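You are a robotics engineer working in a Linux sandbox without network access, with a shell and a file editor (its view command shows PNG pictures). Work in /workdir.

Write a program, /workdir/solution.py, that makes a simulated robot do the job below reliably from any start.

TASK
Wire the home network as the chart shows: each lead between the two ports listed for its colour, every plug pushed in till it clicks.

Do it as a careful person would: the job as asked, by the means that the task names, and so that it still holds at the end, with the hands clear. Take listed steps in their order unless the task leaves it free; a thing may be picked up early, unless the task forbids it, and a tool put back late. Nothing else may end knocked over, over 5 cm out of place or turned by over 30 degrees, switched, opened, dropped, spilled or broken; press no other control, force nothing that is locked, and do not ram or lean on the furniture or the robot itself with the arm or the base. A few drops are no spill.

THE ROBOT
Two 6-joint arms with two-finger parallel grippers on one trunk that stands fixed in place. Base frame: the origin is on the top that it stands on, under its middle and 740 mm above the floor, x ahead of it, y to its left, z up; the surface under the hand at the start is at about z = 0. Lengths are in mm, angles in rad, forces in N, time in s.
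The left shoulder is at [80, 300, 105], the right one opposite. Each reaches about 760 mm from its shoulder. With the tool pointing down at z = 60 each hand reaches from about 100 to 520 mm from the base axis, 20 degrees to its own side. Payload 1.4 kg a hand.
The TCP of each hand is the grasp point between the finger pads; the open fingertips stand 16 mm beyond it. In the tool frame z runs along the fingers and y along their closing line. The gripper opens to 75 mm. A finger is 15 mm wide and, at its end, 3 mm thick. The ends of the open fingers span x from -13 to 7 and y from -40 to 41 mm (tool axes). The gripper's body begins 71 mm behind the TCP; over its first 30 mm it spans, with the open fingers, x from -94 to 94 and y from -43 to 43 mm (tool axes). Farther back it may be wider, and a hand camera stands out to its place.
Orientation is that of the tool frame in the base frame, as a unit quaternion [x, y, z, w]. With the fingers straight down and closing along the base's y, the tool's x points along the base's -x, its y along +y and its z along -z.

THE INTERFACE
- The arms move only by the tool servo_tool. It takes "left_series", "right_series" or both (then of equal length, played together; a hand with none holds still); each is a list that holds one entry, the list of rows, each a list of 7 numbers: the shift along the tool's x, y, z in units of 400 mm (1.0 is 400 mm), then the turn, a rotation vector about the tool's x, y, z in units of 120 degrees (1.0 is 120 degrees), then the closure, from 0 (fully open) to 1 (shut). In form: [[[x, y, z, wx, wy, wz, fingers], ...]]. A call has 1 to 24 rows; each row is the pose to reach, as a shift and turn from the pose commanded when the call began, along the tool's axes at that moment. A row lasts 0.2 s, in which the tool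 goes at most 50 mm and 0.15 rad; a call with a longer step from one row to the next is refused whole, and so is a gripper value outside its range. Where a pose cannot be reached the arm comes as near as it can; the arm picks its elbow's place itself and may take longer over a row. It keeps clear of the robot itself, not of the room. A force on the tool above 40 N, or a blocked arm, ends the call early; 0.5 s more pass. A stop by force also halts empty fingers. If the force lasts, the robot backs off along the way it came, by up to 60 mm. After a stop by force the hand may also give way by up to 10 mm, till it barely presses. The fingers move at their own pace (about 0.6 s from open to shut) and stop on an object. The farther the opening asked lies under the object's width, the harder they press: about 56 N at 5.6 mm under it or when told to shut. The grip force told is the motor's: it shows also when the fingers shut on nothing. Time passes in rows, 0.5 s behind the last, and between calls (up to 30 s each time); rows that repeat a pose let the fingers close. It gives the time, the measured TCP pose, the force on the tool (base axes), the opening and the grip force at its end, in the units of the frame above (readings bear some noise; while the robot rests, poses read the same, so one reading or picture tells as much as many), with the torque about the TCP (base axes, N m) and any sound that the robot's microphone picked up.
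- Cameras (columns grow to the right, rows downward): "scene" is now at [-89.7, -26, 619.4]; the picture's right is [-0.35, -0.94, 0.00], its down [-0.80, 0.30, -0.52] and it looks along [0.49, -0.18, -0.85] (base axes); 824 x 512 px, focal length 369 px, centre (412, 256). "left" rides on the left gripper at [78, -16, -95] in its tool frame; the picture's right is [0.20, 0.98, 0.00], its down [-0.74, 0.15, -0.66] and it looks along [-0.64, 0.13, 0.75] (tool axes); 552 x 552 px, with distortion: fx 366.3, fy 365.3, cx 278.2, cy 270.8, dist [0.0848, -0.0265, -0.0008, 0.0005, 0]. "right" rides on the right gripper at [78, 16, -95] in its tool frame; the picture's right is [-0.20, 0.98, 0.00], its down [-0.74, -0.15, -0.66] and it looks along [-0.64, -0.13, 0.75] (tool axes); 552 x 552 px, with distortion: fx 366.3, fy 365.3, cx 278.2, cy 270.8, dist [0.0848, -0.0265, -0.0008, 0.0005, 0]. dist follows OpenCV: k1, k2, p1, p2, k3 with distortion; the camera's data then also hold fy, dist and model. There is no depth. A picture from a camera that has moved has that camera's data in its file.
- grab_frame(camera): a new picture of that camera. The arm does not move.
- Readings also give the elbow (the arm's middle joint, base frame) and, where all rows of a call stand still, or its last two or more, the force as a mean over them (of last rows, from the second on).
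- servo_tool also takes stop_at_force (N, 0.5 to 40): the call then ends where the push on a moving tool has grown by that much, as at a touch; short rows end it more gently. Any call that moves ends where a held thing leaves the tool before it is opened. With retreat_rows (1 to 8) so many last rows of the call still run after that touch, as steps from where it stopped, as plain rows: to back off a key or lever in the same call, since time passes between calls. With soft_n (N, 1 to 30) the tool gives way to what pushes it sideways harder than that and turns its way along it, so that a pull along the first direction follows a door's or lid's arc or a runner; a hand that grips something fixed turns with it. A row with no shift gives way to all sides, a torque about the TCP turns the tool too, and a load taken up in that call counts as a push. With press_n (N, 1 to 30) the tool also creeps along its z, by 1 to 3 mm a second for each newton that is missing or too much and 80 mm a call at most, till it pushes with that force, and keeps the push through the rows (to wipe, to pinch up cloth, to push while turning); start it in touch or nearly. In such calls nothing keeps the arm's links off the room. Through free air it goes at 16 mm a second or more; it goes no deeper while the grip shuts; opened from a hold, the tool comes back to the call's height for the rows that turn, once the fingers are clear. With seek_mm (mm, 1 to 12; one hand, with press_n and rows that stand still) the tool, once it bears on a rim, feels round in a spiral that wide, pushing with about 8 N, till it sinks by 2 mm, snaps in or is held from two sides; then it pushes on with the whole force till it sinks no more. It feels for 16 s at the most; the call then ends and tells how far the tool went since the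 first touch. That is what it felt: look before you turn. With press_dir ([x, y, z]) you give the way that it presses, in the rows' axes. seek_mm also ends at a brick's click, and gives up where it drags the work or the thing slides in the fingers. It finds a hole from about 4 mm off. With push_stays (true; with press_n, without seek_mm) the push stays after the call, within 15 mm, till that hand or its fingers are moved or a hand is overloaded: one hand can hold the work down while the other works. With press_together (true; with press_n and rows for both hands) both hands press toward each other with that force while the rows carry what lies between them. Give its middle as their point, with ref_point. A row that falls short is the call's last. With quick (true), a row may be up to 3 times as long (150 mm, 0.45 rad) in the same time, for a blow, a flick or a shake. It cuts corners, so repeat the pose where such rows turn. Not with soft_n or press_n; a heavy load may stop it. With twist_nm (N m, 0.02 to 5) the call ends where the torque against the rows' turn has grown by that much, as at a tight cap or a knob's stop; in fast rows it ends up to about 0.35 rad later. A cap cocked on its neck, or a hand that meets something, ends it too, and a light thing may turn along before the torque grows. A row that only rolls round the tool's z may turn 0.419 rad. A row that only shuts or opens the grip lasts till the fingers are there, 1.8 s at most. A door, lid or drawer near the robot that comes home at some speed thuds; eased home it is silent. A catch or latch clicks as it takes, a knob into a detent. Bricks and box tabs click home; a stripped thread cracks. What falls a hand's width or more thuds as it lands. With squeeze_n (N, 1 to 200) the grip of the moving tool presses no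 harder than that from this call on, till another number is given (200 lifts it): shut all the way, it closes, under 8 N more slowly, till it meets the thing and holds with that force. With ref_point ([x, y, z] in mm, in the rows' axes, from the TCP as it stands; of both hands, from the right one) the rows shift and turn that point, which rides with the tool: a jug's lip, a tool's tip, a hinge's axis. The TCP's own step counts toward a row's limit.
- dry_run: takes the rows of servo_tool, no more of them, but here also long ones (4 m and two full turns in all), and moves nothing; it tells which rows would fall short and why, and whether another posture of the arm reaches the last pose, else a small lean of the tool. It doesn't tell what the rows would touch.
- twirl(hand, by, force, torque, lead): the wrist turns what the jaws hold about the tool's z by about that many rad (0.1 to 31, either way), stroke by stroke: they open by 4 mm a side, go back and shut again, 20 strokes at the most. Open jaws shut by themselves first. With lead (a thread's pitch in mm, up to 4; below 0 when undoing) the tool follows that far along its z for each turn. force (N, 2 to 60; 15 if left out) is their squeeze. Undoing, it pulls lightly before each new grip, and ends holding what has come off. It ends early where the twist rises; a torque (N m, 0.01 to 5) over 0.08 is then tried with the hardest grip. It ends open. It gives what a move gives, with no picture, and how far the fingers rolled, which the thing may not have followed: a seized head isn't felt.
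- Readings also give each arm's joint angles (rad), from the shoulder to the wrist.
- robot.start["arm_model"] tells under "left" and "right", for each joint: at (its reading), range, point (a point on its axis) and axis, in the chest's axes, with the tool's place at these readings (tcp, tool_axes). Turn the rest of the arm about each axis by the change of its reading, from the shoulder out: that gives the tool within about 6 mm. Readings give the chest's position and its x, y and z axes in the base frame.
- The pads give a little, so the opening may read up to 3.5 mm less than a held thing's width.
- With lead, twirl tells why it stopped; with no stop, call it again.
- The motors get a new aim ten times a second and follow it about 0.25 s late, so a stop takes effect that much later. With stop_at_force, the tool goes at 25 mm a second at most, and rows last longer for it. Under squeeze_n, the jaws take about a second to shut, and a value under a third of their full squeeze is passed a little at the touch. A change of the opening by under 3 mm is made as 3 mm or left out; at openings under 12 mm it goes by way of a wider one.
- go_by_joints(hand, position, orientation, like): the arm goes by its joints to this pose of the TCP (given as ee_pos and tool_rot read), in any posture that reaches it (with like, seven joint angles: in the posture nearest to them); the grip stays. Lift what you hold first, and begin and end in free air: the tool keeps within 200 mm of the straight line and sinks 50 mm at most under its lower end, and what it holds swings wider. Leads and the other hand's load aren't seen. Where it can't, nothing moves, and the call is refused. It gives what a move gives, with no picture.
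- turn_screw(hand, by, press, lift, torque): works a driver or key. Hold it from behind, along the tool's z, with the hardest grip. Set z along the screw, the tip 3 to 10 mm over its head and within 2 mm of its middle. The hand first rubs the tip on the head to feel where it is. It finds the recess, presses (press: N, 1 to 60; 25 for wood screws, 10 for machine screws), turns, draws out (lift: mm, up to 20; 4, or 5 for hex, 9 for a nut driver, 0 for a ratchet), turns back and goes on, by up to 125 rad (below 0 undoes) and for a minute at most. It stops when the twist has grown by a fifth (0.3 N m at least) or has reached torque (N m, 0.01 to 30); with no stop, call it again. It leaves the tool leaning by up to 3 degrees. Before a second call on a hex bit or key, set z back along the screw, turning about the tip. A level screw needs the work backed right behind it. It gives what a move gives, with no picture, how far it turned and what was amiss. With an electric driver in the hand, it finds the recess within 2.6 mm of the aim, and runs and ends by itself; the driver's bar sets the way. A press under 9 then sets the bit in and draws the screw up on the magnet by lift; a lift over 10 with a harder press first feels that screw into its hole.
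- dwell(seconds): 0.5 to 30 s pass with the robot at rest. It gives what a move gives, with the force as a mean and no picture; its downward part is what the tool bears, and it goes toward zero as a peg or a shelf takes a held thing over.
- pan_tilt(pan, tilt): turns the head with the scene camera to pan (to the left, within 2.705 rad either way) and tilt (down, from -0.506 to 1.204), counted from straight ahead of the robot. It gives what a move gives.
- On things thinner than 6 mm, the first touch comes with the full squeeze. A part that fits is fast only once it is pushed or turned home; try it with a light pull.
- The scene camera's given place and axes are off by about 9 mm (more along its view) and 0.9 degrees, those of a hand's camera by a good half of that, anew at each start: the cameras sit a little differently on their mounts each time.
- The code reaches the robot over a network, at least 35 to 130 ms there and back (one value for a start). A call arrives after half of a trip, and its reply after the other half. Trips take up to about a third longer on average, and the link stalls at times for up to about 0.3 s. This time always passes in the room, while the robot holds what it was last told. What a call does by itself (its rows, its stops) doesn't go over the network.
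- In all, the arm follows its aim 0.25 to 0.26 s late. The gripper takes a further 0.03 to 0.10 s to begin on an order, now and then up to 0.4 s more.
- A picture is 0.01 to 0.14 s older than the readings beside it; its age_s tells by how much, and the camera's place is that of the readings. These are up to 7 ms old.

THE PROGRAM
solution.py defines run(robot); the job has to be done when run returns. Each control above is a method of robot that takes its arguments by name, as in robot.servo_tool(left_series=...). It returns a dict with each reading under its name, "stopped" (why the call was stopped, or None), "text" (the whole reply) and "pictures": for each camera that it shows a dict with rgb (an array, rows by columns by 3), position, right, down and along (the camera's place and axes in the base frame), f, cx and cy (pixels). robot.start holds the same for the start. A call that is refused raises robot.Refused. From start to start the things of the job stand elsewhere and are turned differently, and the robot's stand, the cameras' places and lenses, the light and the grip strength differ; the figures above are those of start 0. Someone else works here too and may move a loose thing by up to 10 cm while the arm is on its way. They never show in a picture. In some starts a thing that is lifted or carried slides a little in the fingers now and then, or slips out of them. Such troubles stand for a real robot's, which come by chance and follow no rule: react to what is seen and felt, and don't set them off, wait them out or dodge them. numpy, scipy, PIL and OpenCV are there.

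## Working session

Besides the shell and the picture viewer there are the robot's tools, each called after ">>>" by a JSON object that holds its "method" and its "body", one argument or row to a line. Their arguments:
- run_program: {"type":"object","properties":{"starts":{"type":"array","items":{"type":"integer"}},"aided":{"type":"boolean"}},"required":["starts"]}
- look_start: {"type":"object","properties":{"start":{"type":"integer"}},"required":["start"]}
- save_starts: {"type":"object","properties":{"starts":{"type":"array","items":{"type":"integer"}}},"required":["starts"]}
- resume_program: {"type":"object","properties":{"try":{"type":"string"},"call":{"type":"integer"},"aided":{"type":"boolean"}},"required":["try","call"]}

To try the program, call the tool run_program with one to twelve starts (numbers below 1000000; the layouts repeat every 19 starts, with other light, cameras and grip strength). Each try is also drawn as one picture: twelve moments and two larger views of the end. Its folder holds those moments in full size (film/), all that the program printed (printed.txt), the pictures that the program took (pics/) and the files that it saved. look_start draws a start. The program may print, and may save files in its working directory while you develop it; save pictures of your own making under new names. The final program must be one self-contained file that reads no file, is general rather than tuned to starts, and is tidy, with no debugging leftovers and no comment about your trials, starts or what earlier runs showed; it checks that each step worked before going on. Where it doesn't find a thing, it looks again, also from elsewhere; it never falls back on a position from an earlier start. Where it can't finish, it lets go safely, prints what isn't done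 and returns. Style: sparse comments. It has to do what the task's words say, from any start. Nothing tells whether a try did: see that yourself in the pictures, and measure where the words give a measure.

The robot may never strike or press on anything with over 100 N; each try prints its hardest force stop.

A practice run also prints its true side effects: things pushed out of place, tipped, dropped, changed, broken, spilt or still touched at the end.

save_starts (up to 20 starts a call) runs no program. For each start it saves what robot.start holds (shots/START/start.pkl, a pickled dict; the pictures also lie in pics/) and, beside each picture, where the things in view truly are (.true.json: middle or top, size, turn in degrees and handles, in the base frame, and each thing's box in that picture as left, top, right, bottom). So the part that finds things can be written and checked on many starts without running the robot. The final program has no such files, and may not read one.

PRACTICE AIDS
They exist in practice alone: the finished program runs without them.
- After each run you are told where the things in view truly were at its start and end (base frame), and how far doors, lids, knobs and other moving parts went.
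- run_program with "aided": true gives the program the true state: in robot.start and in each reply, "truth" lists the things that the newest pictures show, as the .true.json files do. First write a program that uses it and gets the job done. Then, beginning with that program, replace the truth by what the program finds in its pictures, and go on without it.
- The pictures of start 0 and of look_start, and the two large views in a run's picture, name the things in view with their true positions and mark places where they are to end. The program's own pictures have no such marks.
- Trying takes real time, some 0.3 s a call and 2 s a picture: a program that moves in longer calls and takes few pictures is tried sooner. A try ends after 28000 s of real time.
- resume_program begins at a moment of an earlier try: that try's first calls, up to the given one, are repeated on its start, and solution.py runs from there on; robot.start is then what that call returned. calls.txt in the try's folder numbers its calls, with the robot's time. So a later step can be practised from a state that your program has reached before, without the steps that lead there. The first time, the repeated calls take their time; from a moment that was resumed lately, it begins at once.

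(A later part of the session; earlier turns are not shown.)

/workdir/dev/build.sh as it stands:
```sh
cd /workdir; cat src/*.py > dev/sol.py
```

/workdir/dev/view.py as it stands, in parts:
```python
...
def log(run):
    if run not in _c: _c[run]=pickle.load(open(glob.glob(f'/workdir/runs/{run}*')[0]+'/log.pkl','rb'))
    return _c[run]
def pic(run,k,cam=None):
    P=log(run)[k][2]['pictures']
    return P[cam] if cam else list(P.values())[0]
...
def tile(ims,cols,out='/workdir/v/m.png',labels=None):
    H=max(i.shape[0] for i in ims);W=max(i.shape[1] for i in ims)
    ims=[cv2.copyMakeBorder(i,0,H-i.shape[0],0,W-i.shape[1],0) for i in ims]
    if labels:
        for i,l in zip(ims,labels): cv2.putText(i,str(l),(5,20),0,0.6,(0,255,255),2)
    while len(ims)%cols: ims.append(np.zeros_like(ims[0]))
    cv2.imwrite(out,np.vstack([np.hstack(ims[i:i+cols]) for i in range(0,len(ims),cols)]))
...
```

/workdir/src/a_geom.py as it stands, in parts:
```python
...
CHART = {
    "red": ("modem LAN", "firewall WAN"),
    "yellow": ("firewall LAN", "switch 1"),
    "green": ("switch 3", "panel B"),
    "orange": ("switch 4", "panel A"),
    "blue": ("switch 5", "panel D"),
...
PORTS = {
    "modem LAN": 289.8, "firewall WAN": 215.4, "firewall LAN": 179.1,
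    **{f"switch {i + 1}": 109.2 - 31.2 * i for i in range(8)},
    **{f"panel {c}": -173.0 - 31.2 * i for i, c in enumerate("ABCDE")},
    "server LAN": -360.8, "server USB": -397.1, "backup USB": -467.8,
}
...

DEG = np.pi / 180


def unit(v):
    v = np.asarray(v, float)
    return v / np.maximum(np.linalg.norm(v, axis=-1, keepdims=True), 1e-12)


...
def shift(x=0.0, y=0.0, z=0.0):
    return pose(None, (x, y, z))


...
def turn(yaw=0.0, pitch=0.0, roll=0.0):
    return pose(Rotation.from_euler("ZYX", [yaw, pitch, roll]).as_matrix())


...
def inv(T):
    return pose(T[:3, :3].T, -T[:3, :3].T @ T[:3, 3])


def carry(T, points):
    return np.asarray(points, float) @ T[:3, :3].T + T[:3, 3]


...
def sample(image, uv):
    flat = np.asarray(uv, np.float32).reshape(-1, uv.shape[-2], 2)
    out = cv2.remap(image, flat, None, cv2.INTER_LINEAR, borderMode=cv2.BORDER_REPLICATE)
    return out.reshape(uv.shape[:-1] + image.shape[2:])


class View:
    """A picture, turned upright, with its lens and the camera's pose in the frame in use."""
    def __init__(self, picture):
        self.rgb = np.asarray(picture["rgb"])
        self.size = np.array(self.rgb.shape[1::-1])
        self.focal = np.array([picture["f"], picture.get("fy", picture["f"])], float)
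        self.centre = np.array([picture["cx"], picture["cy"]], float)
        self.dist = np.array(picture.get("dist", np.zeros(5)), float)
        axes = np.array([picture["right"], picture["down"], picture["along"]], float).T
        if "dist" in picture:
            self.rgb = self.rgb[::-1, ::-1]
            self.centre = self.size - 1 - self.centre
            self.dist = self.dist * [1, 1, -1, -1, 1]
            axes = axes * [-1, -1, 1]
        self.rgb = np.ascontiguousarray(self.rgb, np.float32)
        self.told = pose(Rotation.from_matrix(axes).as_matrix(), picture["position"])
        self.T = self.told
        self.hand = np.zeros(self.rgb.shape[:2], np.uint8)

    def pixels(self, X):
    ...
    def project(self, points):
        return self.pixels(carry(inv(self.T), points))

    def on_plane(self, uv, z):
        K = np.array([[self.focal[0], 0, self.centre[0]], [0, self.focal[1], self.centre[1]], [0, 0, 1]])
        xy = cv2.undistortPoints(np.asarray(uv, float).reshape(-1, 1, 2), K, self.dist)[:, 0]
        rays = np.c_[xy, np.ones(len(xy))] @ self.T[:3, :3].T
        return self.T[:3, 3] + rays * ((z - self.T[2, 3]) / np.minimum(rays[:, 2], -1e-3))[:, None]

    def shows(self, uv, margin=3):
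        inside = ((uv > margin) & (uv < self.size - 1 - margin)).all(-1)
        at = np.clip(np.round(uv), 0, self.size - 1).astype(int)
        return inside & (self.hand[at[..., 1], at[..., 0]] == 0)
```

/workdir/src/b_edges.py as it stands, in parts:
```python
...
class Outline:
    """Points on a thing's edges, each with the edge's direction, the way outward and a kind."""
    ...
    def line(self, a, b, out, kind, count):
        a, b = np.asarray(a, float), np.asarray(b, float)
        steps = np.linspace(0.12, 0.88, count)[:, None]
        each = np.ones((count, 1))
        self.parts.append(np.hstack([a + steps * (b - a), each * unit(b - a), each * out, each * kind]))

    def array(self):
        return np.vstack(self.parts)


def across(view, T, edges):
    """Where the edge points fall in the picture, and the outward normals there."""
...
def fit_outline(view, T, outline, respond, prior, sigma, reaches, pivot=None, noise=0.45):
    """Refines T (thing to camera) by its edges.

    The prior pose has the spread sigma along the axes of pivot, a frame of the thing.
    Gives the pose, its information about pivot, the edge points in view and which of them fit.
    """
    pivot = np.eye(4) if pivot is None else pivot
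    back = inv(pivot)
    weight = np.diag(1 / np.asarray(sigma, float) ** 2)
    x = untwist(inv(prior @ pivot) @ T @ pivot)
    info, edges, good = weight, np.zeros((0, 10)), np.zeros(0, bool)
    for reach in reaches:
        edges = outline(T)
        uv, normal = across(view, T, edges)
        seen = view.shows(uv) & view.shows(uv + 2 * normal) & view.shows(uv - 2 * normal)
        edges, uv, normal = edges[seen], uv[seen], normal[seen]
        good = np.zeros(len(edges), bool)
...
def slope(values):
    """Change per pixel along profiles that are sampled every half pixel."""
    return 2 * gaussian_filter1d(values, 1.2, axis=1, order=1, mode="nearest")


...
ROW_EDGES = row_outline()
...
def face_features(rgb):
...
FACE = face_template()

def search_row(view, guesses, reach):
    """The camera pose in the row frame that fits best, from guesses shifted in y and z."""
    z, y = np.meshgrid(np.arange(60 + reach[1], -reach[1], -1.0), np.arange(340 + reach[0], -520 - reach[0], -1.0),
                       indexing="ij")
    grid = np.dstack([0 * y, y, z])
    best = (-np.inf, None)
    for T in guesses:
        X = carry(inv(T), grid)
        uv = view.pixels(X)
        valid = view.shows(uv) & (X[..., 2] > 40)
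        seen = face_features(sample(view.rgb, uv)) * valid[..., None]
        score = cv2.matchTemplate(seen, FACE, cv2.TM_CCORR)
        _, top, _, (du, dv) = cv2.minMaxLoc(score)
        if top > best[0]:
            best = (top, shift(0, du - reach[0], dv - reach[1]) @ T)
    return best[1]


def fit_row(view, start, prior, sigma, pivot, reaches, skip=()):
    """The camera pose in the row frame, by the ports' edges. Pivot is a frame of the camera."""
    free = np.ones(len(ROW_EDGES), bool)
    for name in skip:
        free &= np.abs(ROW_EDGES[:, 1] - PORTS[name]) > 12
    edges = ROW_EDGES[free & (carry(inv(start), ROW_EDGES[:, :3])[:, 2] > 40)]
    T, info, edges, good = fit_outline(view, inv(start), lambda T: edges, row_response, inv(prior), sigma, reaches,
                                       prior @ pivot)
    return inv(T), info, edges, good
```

```bash
cd /workdir/src; python3 - <<'E'
import re
s=open('a_geom.py').read()
s=s.replace('54.0, (','55.0, (').replace('83.0, (','85.0, (')
s=s.replace('''DEG = np.pi / 180
''','''DEVICE_DEPTH = 96.0

DEG = np.pi / 180
''')
open('a_geom.py','w').write(s)
s=open('b_edges.py').read()
s=s.replace('''    The prior pose has the spread sigma along the axes of pivot, a frame of the thing.
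''','''    The prior pose has the spread sigma (or that covariance) about pivot, a frame of the thing.
''')
s=s.replace("weight = np.diag(1 / np.asarray(sigma, float) ** 2)","weight = np.linalg.inv(sigma if np.ndim(sigma) == 2 else np.diag(np.square(sigma)))")
a=s.index('def search_row')
s=s[:a]+'''def search_row(view, guesses, reach):
    """Camera poses in the row frame, the best first, from guesses shifted in y and z."""
    z, y = np.meshgrid(np.arange(60 + reach[1], -reach[1], -1.0), np.arange(340 + reach[0], -520 - reach[0], -1.0),
                       indexing="ij")
    grid = np.dstack([0 * y, y, z])
    found = []
    for T in guesses:
        X = carry(inv(T), grid)
        uv = view.pixels(X)
        valid = view.shows(uv) & (X[..., 2] > 40)
        score = cv2.matchTemplate(face_features(sample(view.rgb, uv)) * valid[..., None], FACE, cv2.TM_CCORR)
        for _ in range(2):
            _, top, _, (du, dv) = cv2.minMaxLoc(score)
            found.append((top, shift(0, du - reach[0], dv - reach[1]) @ T))
            score[:, max(du - 15, 0):du + 16] = -np.inf
    return [T for _, T in sorted(found, key=lambda pair: -pair[0])]


def fit_row(view, start, prior, sigma, pivot, reaches, skip=()):
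    """The camera pose in the row frame, by the ports' edges. Pivot is a frame of the camera."""
    free = np.ones(len(ROW_EDGES), bool)
    for name in skip:
        free &= np.abs(ROW_EDGES[:, 1] - PORTS[name]) > 12
    edges = ROW_EDGES[free & (carry(inv(start), ROW_EDGES[:, :3])[:, 2] > 40)]
    T, info, edges, good = fit_outline(view, inv(start), lambda T: edges, row_response, inv(prior), sigma, reaches,
                                       prior @ pivot)
    return inv(T), info, edges, good


def row_agreement(view, T):
    """How well the picture matches the row's face, seen from the camera pose T."""
    z, y = np.meshgrid(np.arange(60, 0, -1.0), np.arange(340, -520, -1.0), indexing="ij")
    X = carry(inv(T), np.dstack([0 * y, y, z]))
    uv = view.pixels(X)
    valid = (view.shows(uv) & (X[..., 2] > 40))[..., None]
    seen, known = face_features(sample(view.rgb, uv)) * valid, FACE * valid
    return (seen * known).sum() / (np.linalg.norm(seen) * np.linalg.norm(known) + 1e-6)


def find_row(view, guesses, reach, tries):
    """The camera pose in the row frame and its agreement, where the guesses are rough."""
    fits = [fit_row(view, T, T, [15, 15, 15, 0.03, 0.02, 0.04], inv(T), [5, 4, 3, 2, 2, 1.5] if view.on_hand
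                    else [2, 2, 2, 1.5, 1.5])[0] for T in search_row(view, guesses, reach)[:tries]]
    scores = [row_agreement(view, T) for T in fits]
    return fits[int(np.argmax(scores))], max(scores)
'''
open('b_edges.py','w').write(s)
s=open('a_geom.py').read()
s=s.replace('''        if "dist" in picture:
''','''        self.on_hand = "dist" in picture
        if self.on_hand:
''')
open('a_geom.py','w').write(s)
E
cat > c_fingers.py <<'E'


# ---------------------------------------------------------------- the fingers in the hand's picture

def finger_points(side, width, points):
    """Tool-frame points from (x, distance outward of the pad, z)."""
    return np.array([(x, side * (width / 2 + t), z) for x, t, z in points], float)


def finger_outline(width):
    o = Outline()
    for s in (-1, 1):
        near, far, knee, root, corner, ridge, top = finger_points(s, width, [
            (5, 0, 16), (-5, 0, 16), (-16, 0, 4.6), (-45.7, 0, -38), (5, 2.8, 16), (7.1, 6.4, -13.1), (7.6, 19.3, -45)])
        o.line(near, far, (0, 0, 1), 0, 6)
        o.line(far, knee, (-1, 0, 0), 0, 8)
        o.line(knee, root, (-1, 0, 0), 0, 10)
        o.line(near, corner, (1, 0, 1), 0, 4)
        o.line(corner, ridge, (0, s, 0), 0, 10)
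        o.line(ridge, top, (0, s, 0), 0, 10)
    return o.array()


def finger_response(view, uv, kind):
    return slope(np.log(sample(view.rgb, uv).max(-1) + 25)) / 0.05


def fit_mount(view, width, told):
    """The camera's pose in the tool frame, by the open fingers, and the share of edges that fit."""
    edges = finger_outline(width)
    dv, du = np.gradient(cv2.GaussianBlur(np.log(view.rgb.max(-1) + 25), (0, 0), 1.5))
    gradient = np.dstack([du, dv])
    moves = np.mgrid[-44:45, -44:45].reshape(2, -1).T
    best = (-np.inf, None)
    for depth in range(-15, 16, 3):
        T = shift(0, 0, depth) @ inv(told)
        uv, normal = across(view, T, edges)
        score = np.tanh(10 * (sample(gradient, uv + moves[:, None]) * normal).sum(-1)).sum(1)
        if score.max() > best[0]:
            best = (score.max(), shift(*moves[score.argmax()] * T[2, 3] / view.focal) @ T)
    T, _, edges, good = fit_outline(view, best[1], lambda T: edges, finger_response, inv(told),
                                    [6, 6, 6, 0.01, 0.01, 0.01], [6, 4, 3, 2, 1.5], told)
    return inv(T), good.mean()


def mask_fingers(view, mount, width):
    view.hand[:100] = 1
    lower = [(5, 0, 16), (-5, 0, 16), (5, 2.8, 16), (-5, 2.8, 16), (-16, 0, 4.6)]
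    middle = [(7.1, 0, -13.1), (7.1, 6.4, -13.1), (-28.3, 0, -13.1), (-28.3, 4, -13.1)]
    upper = [(8, 0, -45), (7.6, 19.3, -45), (-50, 0, -45), (-50, 15, -45)]
    root = [(10, 0, -71), (10, 28, -71), (-60, 0, -71), (-60, 28, -71)]
    for s in (-1, 1):
        for part in (lower + middle, middle + upper, upper + root):
            uv = view.pixels(carry(inv(mount), finger_points(s, width, part)))
            cv2.fillConvexPoly(view.hand, cv2.convexHull(np.round(uv).astype(np.int32)), 1)
    view.hand = cv2.dilate(view.hand, np.ones((3, 3), np.uint8))
E
git mv 2>/dev/null; mv c_kin.py e_kin.py
cat > d_plugs.py <<'E'


# ---------------------------------------------------------------- plugs in a picture

TABLE_COLOUR = np.array([130, 163, 188], np.float32)
# Each lead's hue, how far it may be off (degrees), and its least saturation.
HUES = {
    "red": (0, 13, 0.45), "orange": (28, 12, 0.42), "yellow": (54, 14, 0.38), "green": (135, 25, 0.35),
    "teal": (182, 14, 0.48), "blue": (219, 16, 0.56), "purple": (272, 24, 0.33), "pink": (326, 21, 0.17),
}


class Shape:
    """A plug's nose and body, each as length, width and height, and its length with the boot."""

    def __init__(self, nose, body, length):
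        self.nose, self.body, self.length = np.array(nose), np.array(body), length
        self.back = -nose[0] - body[0]
        self.nose_box = np.array([[-nose[0], -nose[1] / 2, -nose[2] / 2], [0, nose[1] / 2, nose[2] / 2]])
        self.body_box = np.array([[self.back, -body[1] / 2, -body[2] / 2], [-nose[0], body[1] / 2, body[2] / 2]])
        self.boot_box = np.array([[-length - 20, -4.2, -4.2], [self.back - 0.5, 4.2, 4.2]])
        self.rest = body[2] / 2


NETWORK = Shape((13.0, 11.7, 8.0), (23.6, 14.0, 12.0), 49.0)
USB = Shape((9.0, 12.3, 4.4), (21.0, 16.0, 7.5), 42.0)
NOSE, BODY = range(2)


def shape_of(colour):
    return USB if colour == "black" else NETWORK


def ramp(value, low, high):
    return np.clip((value - low) / (high - low), 0, 1)


def balance(view):
    """Finds the gains that give the table its known colour."""
    v, u = np.mgrid[10:view.size[1]:8, 10:view.size[0]:8].reshape(2, -1)
    spot = view.on_plane(np.c_[u, v], 0)
    rgb = view.rgb[v, u]
    ratio = rgb[:, 2] / (rgb[:, 0] + 1)
    table = ((spot[:, 0] < -5) & (spot[:, 0] > -400) & (spot[:, 1] > -500) & (spot[:, 1] < 420) & (view.hand[v, u] == 0)
             & (ratio > 1.12) & (ratio < 2.1) & (rgb[:, 1] > 55))
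    view.gain = TABLE_COLOUR / np.median(rgb[table], 0) if table.sum() > 30 else np.ones(3, np.float32)


def tones(view, uv):
    """Hue, saturation and brightness, with the table's colour as the standard."""
    rgb = (sample(view.rgb, uv) * view.gain).astype(np.float32)
    return np.moveaxis(cv2.cvtColor(rgb.reshape(1, -1, 3), cv2.COLOR_RGB2HSV).reshape(rgb.shape), -1, 0)


def like_lead(colour, tone):
    hue, saturation, value = tone
    if colour == "black":
        return ramp(value, 105, 80) * ramp(saturation * value, 36, 24)
    middle, spread, least = HUES[colour]
    off = np.abs((hue - middle + 180) % 360 - 180)
    return ramp(off, spread + 3, spread - 3) * ramp(saturation, least - 0.06, least + 0.06) * ramp(value, 30, 50)


def like_nose(colour, tone):
    _, saturation, value = tone
    if colour == "black":
        return ramp(saturation * value, 48, 32)
    return ramp(saturation, 0.27, 0.17) * ramp(value, 100, 140)


def behind(points, eye, box):
    with np.errstate(divide="ignore", invalid="ignore"):
        a, b = (box[:, None] - points) / (eye - points)
    return np.maximum(np.minimum(a, b).max(1), 0) < np.maximum(a, b).min(1)


def box_outline(box, eye, radius, kind):
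    """The silhouette of a box with rounded edges, seen from eye."""
    o = Outline()
    low, high = box[0] + radius, box[1] - radius
    for a in range(3):
        b, c = (a + 1) % 3, (a + 2) % 3
        for sb in (-1, 1):
            for sc in (-1, 1):
                start = low.copy()
                start[b], start[c] = (high if sb > 0 else low)[b], (high if sc > 0 else low)[c]
                if ((eye - start)[b] * sb > 0) == ((eye - start)[c] * sc > 0):
                    continue
                out = unit(np.cross(np.eye(3)[a], eye - start))
                out *= np.sign(out[b] * sb + out[c] * sc)
                span = np.eye(3)[a] * (high - low)
                o.line(start + radius * out, start + radius * out + span, out, kind, 10 if a == 0 else 8 if a == 1 else 5)
    return o.array()


def plug_outline(shape, T):
    eye = inv(T)[:3, 3]
    nose = box_outline(shape.nose_box, eye, 0.0, NOSE)
    body = box_outline(shape.body_box, eye, 1.0, BODY)
    nose = nose[~behind(nose[:, :3], eye, shape.body_box + [[-0.5], [0.5]])]
    latch = (body[:, 0] > -shape.nose[0] - 1.5) & (np.abs(body[:, 1]) < 3) & (body[:, 2] > 0) & (shape is NETWORK)
    return np.vstack([nose, body[~behind(body[:, :3], eye, shape.boot_box) & ~latch]])


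def plug_response(colour):
    def respond(view, uv, kind):
        rgb = sample(view.rgb, uv) * view.gain
        change = slope(rgb)
        tone = tones(view, uv)
        lead, nose = like_lead(colour, tone), like_nose(colour, tone)
        inner, outer = (lambda m: np.roll(m, 4, 1)), (lambda m: np.roll(m, -4, 1))
        body = np.linalg.norm(change, axis=-1) * (smooth(inner(lead) * (1 - outer(lead))) > 0.25)
        if colour == "black":
            tip = np.linalg.norm(change, axis=-1) * (smooth(inner(nose)) > 0.25)
        else:
            tip = -change.sum(-1) / 1.7 * (smooth(inner(nose)) > 0.25)
        return np.where((kind == BODY)[:, None], body, tip) / 6

    return respond


def smooth(values):
    return gaussian_filter1d(values, 1.5, axis=1, mode="nearest")


def fit_plug(view, colour, start, prior, sigma, reaches, pivot=None):
    """Refines a plug's pose in the view's frame. Gives the pose, its information and the share that fits."""
    shape = shape_of(colour)
    pivot = shift(shape.back / 2 - 5) if pivot is None else pivot
    back = inv(view.T)
    T, info, edges, good = fit_outline(view, back @ start, lambda T: plug_outline(shape, T), plug_response(colour),
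                                       back @ prior, sigma, reaches, pivot)
    return view.T @ T, info, edges, good


def plug_probes(shape):
    """Spots in and around a lying plug: its body, nose, boot, the space beside it and that ahead."""
    def grid(xs, ys, z):
        return np.array([(x, y, z) for x in xs for y in ys], float)

    nose, wide = shape.nose[0], shape.body[1] / 2
    return [grid(np.linspace(shape.back + 2, -nose - 2, 5), (2.5 - wide, 0, wide - 2.5), 1),
            grid(np.linspace(-0.55 * nose, -1.5, 3), (-3, 0, 3), 1.5),
            grid(np.linspace(-shape.length - 3, shape.back - 4, 5), (0,), 0),
            np.vstack([grid(np.linspace(shape.back + 2, -2, 6), (-wide - 4.5, wide + 4.5), 0),
                       grid((shape.back - 7, shape.back - 11), (-8, 8), 0)]),
            grid((5, 8), (-3, 0, 3), 0)]


def plug_scores(view, colour, spots):
    """How much a plug seems to lie at each of these (x, y, z, yaw) of its nose."""
    means = []
    c, s = np.cos(spots[:, 3:]), np.sin(spots[:, 3:])
    for k, p in enumerate(plug_probes(shape_of(colour))):
        points = spots[:, None, :3] + np.dstack([c * p[:, 0] - s * p[:, 1], s * p[:, 0] + c * p[:, 1], 0 * c + p[:, 2]])
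        uv = view.project(points)
        tone, seen = tones(view, uv), view.shows(uv)
        lead = like_lead(colour, tone)
        if k in (0, 2):
            means.append(np.where(seen, lead, 0.3).mean(1))
        elif k == 1:
            means.append(np.where(seen, like_nose(colour, tone), 0.2).mean(1))
        else:
            means.append(1 - (seen * np.maximum(lead, 0.6 * like_nose(colour, tone))).mean(1))
    body, nose, boot, beside, ahead = means
    return body * (0.1 + 0.9 * nose) * (0.55 + 0.45 * boot) * beside * (0.7 + 0.3 * ahead)


def find_plugs(view, colour, area, least=0.3):
    """The plugs of a colour that lie in an area (x from, x to, y from, y to), each with its score."""
    shape = shape_of(colour)
    x, y = np.meshgrid(np.arange(area[0], min(area[1], -4), 1.5), np.arange(area[2], area[3], 1.5), indexing="ij")
    if min(x.shape) < 3:
        return []
    uv = view.project(np.dstack([x, y, 0 * x + shape.rest]))
    lead = (like_lead(colour, tones(view, uv)) * view.shows(uv)).astype(np.float32)
    thick = cv2.GaussianBlur(lead, (0, 0), 3.5)
    found = []
    for _ in range(12):
        _, top, _, (j, i) = cv2.minMaxLoc(thick)
        if top < 0.42:
            break
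        cv2.circle(thick, (j, i), 7, 0, -1)
        best = np.array([x[i, j], y[i, j], 0.0])
        for steps in [(np.arange(-6, 7, 3), np.arange(-6, 7, 3), np.arange(-180, 180, 12) * DEG),
                      (np.arange(-2, 3), np.arange(-2, 3), np.arange(-9, 10, 3) * DEG)]:
            trials = best + np.array(np.meshgrid(*steps)).reshape(3, -1).T
            reach = shape.nose[0] + shape.body[0] / 2
            spots = np.c_[trials[:, 0] + reach * np.cos(trials[:, 2]), trials[:, 1] + reach * np.sin(trials[:, 2]),
                          np.full(len(trials), shape.rest), trials[:, 2]]
            scores = plug_scores(view, colour, spots)
            near = scores >= 0.98 * scores.max()
            k = scores.argmax()
            near &= np.abs(trials[:, 2] - trials[k, 2]) < 0.4
            best, spot = trials[near].mean(0), spots[near].mean(0)
        if scores[k] > least:
            found.append((scores[k], shift(*spot[:3]) @ turn(spot[3])))
    kept = []
    for score, T in sorted(found, key=lambda pair: -pair[0]):
        if all(np.linalg.norm(middle_of(T) - middle_of(other)) > 11 for _, other in kept):
            kept.append((score, T))
    return kept


def middle_of(plug):
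    return carry(plug, (-22, 0, 0))
E
cd ../dev; sh build.sh; cat > an9.py <<'E'
from sol import *
from view import log,pic,tile
import pickle,time
np.set_printoptions(precision=2,suppress=True,linewidth=200)
R={};ims=[]
for s in range(19):
    d=pickle.load(open(f'../shots/{s}/start.pkl','rb'));v=View(d['pictures']['scene'])
    t=time.time()
    T,sc=find_row(v,[turn(a*DEG)@shift(-x,-60)@v.told for a in(-4,-2,0,2,4) for x in range(370,551,20)],(160,15),12)
    ROW=inv(T@inv(v.told));v.T=T;R[s]=(ROW,T);balance(v);t1=time.time()
    x,y=np.meshgrid(np.arange(20,-230,-1.),np.arange(420,-530,-1.),indexing='ij')
    im=sample(v.rgb,v.project(np.dstack([x,y,0*y+7])))[:,:,::-1].astype(np.uint8).copy()
    out=[]
    for c in CHART:
        F=find_plugs(v,c,(-330,0,-540,480),.15);out.append(c[:2]+' '+' '.join('%.2f'%f[0] for f in F))
        for f,P in F[:2]:
            a,b=[(int(420-p[1]),int(20-p[0])) for p in carry(P,[(-40,0,0),(0,0,0)])]
            cv2.arrowedLine(im,a,b,(0,0,0) if c!='black' else (255,255,255),1)
    print(s,ROW[:3,3],'%.2f'%sc,'%.1f %.1f'%(t1-t,time.time()-t1),' | '.join(out))
    ims.append(im)
tile(ims,2,labels=list(range(19)));pickle.dump(R,open('rows.pkl','wb'))
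E
python3 an9.py
```

```text
0 [504.1   -2.11  -6.57] 0.67 1.8 0.8 re 0.98 0.96 0.30 0.26 | ye 0.99 0.97 0.28 0.21 0.16 0.16 | gr 1.00 1.00 | or 0.97 0.96 0.33 0.29 0.27 0.19 | bl 1.00 1.00 | pi 0.87 0.39 | pu 1.00 1.00 0.48 | te 0.60 | bl 0.28 0.22 0.22 0.21 0.18 0.16
1 [407.05  42.32   3.79] 0.69 1.8 0.9 re 0.91 0.85 | ye 0.95 0.81 0.25 0.24 | gr 1.00 1.00 | or 0.95 0.87 0.29 0.24 | bl 1.00 1.00 | pi 1.00 0.97 | pu 1.00 1.00 0.29 | te 0.76 0.71 0.26 | bl 
2 [445.12 106.76 -12.57] 0.68 1.7 0.8 re 0.99 0.98 | ye 0.90 0.89 0.24 0.19 | gr 1.00 1.00 | or 0.96 0.94 0.28 0.25 0.24 | bl 1.00 0.85 0.64 0.48 0.28 | pi 0.97 0.96 | pu 1.00 1.00 | te 0.99 0.98 | bl 0.47 0.39 0.36 0.29 0.26 0.19 0.18 0.16
3 [502.91  39.03  -8.92] 0.71 1.7 0.9 re 0.93 0.89 0.25 0.24 | ye 0.91 0.86 0.23 | gr 1.00 1.00 | or 0.98 0.92 0.28 0.26 0.25 0.18 | bl 0.91 0.83 | pi 1.00 1.00 | pu 1.00 1.00 | te 1.00 0.99 | bl 0.56 0.29 0.19 0.18
4 [409.78 145.88  -9.01] 0.64 1.8 0.8 re 0.60 0.52 | ye 0.58 0.33 0.32 0.20 | gr 1.00 1.00 | or 0.75 0.68 0.38 0.18 | bl 1.00 1.00 | pi 1.00 0.98 0.43 0.39 0.29 0.19 | pu 1.00 1.00 | te 0.99 0.82 | bl 
5 [434.28  45.36   3.4 ] 0.70 1.7 0.9 re 0.93 0.92 0.23 | ye 0.97 0.96 0.24 0.20 | gr 1.00 1.00 | or 0.99 0.94 0.29 0.28 | bl 1.00 1.00 | pi 1.00 0.96 | pu 1.00 1.00 0.65 | te 1.00 0.99 | bl 0.60 0.51 0.45 0.35 0.33 0.29 0.23
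6 [440.81 135.05   9.42] 0.68 1.7 0.8 re 0.94 0.91 | ye 0.77 0.30 | gr 1.00 1.00 | or 0.94 0.92 0.26 | bl 1.00 1.00 | pi 1.00 1.00 0.27 | pu 1.00 1.00 | te 1.00 1.00 | bl 0.46 0.42 0.40 0.38 0.33 0.20 0.18 0.16
7 [434.32  47.38  -4.72] 0.71 1.7 0.9 re 0.99 0.97 0.30 | ye 0.94 0.87 0.20 | gr 1.00 1.00 | or 0.77 0.71 0.28 | bl 1.00 0.91 0.49 | pi 1.00 1.00 | pu 1.00 1.00 0.65 0.48 0.39 | te 0.96 0.93 0.45 0.28 | bl 0.73 0.49 0.42 0.34 0.33 0.26 0.19
8 [489.69 113.03  20.47] 0.64 1.7 0.9 re 0.92 0.86 0.27 0.25 | ye 0.99 0.93 0.23 0.23 | gr 1.00 1.00 | or 0.93 0.92 0.29 0.29 0.23 0.19 0.17 | bl 1.00 0.84 | pi 0.91 0.85 | pu 1.00 1.00 | te 0.96 0.93 0.39 | bl 0.73 0.73 0.55 0.50 0.27 0.27 0.21
9 [453.25  33.17  -0.14] 0.71 1.8 0.9 re 0.94 0.84 0.26 0.21 | ye 0.77 0.74 0.21 | gr 1.00 1.00 | or 0.95 0.93 0.26 0.24 | bl 0.85 0.85 0.19 | pi 0.99 0.96 0.41 0.39 0.33 0.31 | pu 1.00 1.00 | te 0.98 0.96 0.33 | bl 0.47 0.44 0.36 0.31 0.24 0.17
10 [456.69  46.69 -13.53] 0.69 1.8 0.9 re 0.84 0.83 0.29 0.28 | ye 0.98 0.92 0.29 0.26 0.20 | gr 1.00 0.59 | or 0.99 0.97 0.28 | bl 1.00 1.00 0.19 | pi 0.89 0.75 | pu 1.00 1.00 | te 1.00 1.00 | bl 0.54 0.41 0.35 0.35 0.23 0.18
11 [491.89  99.02   2.3 ] 0.65 1.8 0.9 re 0.92 0.87 | ye 0.97 0.97 0.28 0.25 0.20 | gr 1.00 1.00 | or 0.90 0.88 0.31 0.25 0.21 | bl 0.99 0.85 0.32 | pi 1.00 1.00 0.30 0.20 | pu 1.00 1.00 | te 0.99 0.98 | bl 0.18 0.16 0.16
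12 [505.31  85.13 -14.34] 0.67 1.7 0.9 re 0.90 0.84 0.23 | ye 0.95 0.89 0.30 0.29 0.25 | gr 1.00 1.00 | or 0.87 0.83 0.36 | bl 1.00 1.00 | pi 0.99 0.97 0.26 0.25 0.25 0.20 0.17 | pu 1.00 1.00 | te 0.99 0.84 | bl 0.16
13 [456.64  53.2    1.22] 0.68 1.8 0.8 re 0.88 0.84 | ye 0.97 0.96 0.29 0.26 0.21 | gr 1.00 1.00 | or 0.94 0.90 | bl 1.00 0.99 | pi 0.94 0.74 0.25 0.21 | pu 1.00 0.96 0.19 | te 0.79 0.36 | bl 0.49 0.41 0.31 0.31 0.19
14 [483.52  58.43   4.33] 0.68 1.8 0.8 re 0.83 0.77 0.22 | ye 0.98 0.97 0.22 0.22 | gr 1.00 1.00 | or 0.86 0.84 0.27 0.25 0.21 | bl 1.00 1.00 | pi 0.98 0.93 | pu 1.00 1.00 | te 0.94 0.84 0.33 | bl 0.48 0.25 0.22 0.19 0.17 0.16
15 [493.26  10.61  -3.36] 0.66 1.8 0.9 re 0.97 0.96 0.27 0.24 | ye 0.97 0.93 0.27 0.22 0.16 | gr 1.00 0.93 | or 1.00 0.95 0.38 0.32 0.20 | bl 1.00 0.96 0.16 | pi 0.99 0.94 0.47 0.38 | pu 1.00 1.00 0.39 | te 0.19 | bl 
16 [492.72  57.75  -1.14] 0.66 1.8 1.0 re 0.81 0.80 0.37 | ye 0.98 0.89 0.28 0.26 | gr 1.00 1.00 | or 0.74 0.73 | bl 0.99 0.99 | pi 0.97 0.71 0.22 0.20 | pu 1.00 0.60 0.29 0.20 | te 0.94 0.94 | bl 0.56 0.45 0.42 0.31 0.29 0.19 0.19 0.16
17 [448.57  38.97  -8.49] 0.68 1.8 0.9 re 0.92 0.90 0.24 | ye 0.98 0.97 0.27 0.26 0.24 | gr 1.00 1.00 | or 0.87 0.85 0.28 0.25 | bl 1.00 1.00 | pi 1.00 0.99 0.28 0.18 | pu 1.00 1.00 | te 1.00 0.99 | bl 0.44 0.42 0.35 0.35 0.17 0.16
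18 [494.16  97.68   7.59] 0.63 1.8 1.0 re 0.83 0.73 | ye 0.97 0.94 0.28 0.24 0.16 | gr 1.00 1.00 0.25 | or 0.91 0.89 0.32 0.18 | bl 1.00 1.00 0.45 | pi 1.00 1.00 0.20 | pu 1.00 1.00 | te 0.99 0.98 | bl 0.18 0.17
```

View /workdir/v/m.png

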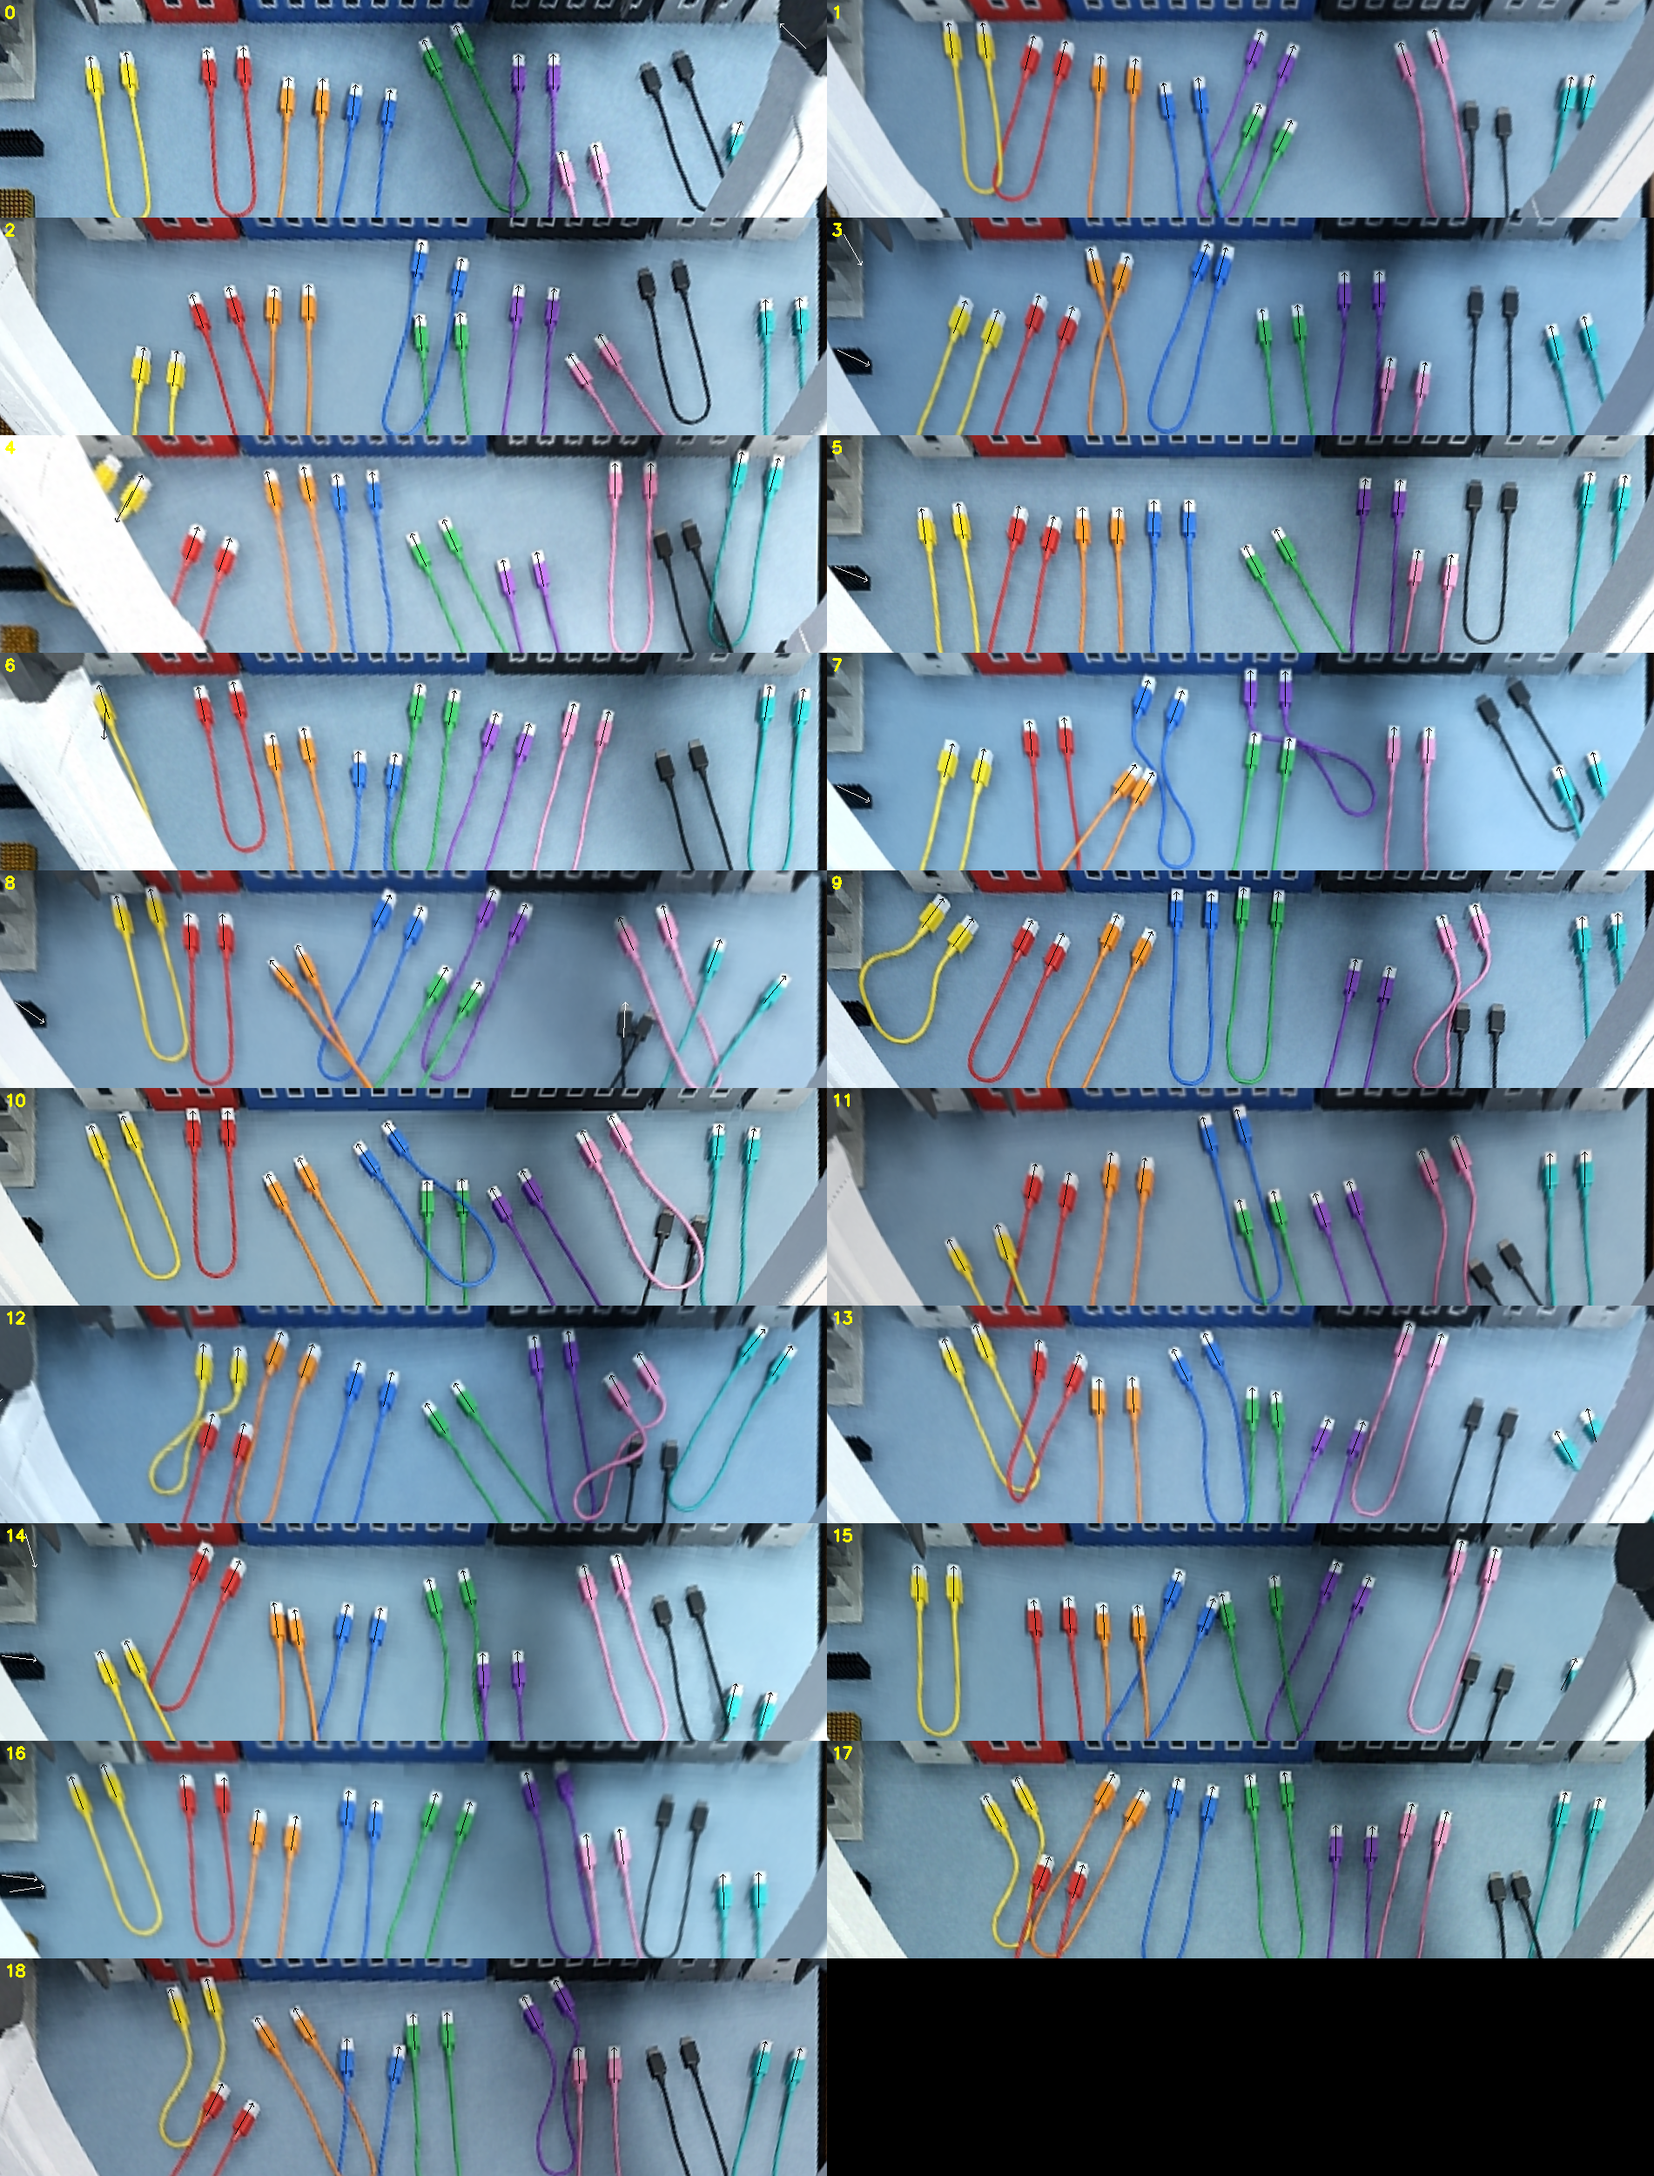

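```bash
cd /workdir/dev; python3 -c "
from view import *
p=pic('004',8);print({k:(repr(v) if k!='rgb' else 0) for k,v in p.items()}); print(log('004')[7][2]['text']); print(log('004')[8][2].keys())
"; cat an2.py; python3 an2.py | head -60
```

```text
{'position': 'array([312.7, 154.3, 122.1])', 'right': 'array([-0.1601,  0.9839, -0.0795])', 'down': 'array([0.4869, 0.1488, 0.8607])', 'along': 'array([ 0.8587,  0.0991, -0.5029])', 'f': '366.3', 'cx': '278.2', 'cy': '270.8', 'fy': '365.3', 'dist': 'array([ 0.0848, -0.0265, -0.0008,  0.0005,  0.    ])', 'model': "'radial'", 'age_s': '0.018', 'rgb': 0}
clock: 7.4
left_ee_pos: [419.2, 166.7, 58.2]
left_tool_rot: [0.014, 0.986, -0.008, 0.167]
left_ft_force: [-3.3, 2.9, -0.1]
left_mean force: [-4.03, 1.98, -0.8]
left_ft_torque: [0.03, 0.09, -0.06]
left_width: 74.9
left_gripper_force: 0.0
left_joint angles: [0.361, 0.312, 0.0, 1.724, 0.784, 1.667, 0.318]
left_elbow: [154.1, 264.0, 356.0]
right_ee_pos: [397.4, -293.8, 121.4]
right_tool_rot: [0.001, 1.0, 0.006, -0.012]
right_ft_force: [0.5, 0.4, -0.3]
right_mean force: [0.04, 0.05, 0.34]
right_ft_torque: [0.0, -0.05, -0.03]
right_width: 74.9
right_gripper_force: 0.0
right_joint angles: [0.01, 0.454, 0.0, 1.285, 1.428, 1.559, 0.012]
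right_elbow: [196.0, -299.0, 342.1]
left joints allow a turn about the tool's z of: [2.443, -1.745]
chest position: [0.0, 0.0, 105.1]
chest axes: [[1.0, 0.0, 0.0], [0.0, 1.0, 0.0], [0.0, 0.0, 1.0]]
head pan, tilt: [-0.354, 1.021]
dict_keys(['stopped', 'text', 'taken', 'truth', 'pictures'])
import sys; sys.path.insert(0,'dev')
from base import *
from view import log
np.set_printoptions(precision=2)
L=log(sys.argv[1])
st=L[0][2]
for h in ['left','right']:
    K=Kin(st,h); sg=1 if h=='left' else -1
    cp=np.array(st[h+'_ee_pos']); cR=Rot.from_quat(st[h+'_tool_rot']).as_matrix()
    q0=np.array(st[h+'_joint angles'])[K.IDX]
    for i,(name,kw,r) in enumerate(L):
        if h+'_ee_pos' not in r: continue
        if name=='servo_tool':
            if h+'_series' not in kw: continue
            row=np.array(kw[h+'_series'][0][-1])
            cp=cp+cR@row[:3]*400; cR=cR@Rot.from_rotvec(row[3:6]*2*np.pi/3).as_matrix()
        q=np.array(r[h+'_joint angles'])[K.IDX]
        p,R,J=K.fk(q)
        qc,_=K.ik(cp,cR,q)
        tau=J[:3].T@np.array(r[h+'_ft_force'])/1000+J[3:].T@np.array(r[h+'_ft_torque'])
        f=lambda v:' '.join('%5.0f'%x for x in v)
        print(i,h[0],name[:3],'dq',f((q-q0)*1000),' | qc-q',f((qc-q)*1000),' | tau',f(tau*100))
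        q0=qTraceback (most recent call last):
  File "/workdir/dev/an2.py", line 5, in <module>
    L=log(sys.argv[1])
          ~~~~~~~~^^^
IndexError: list index out of range
```

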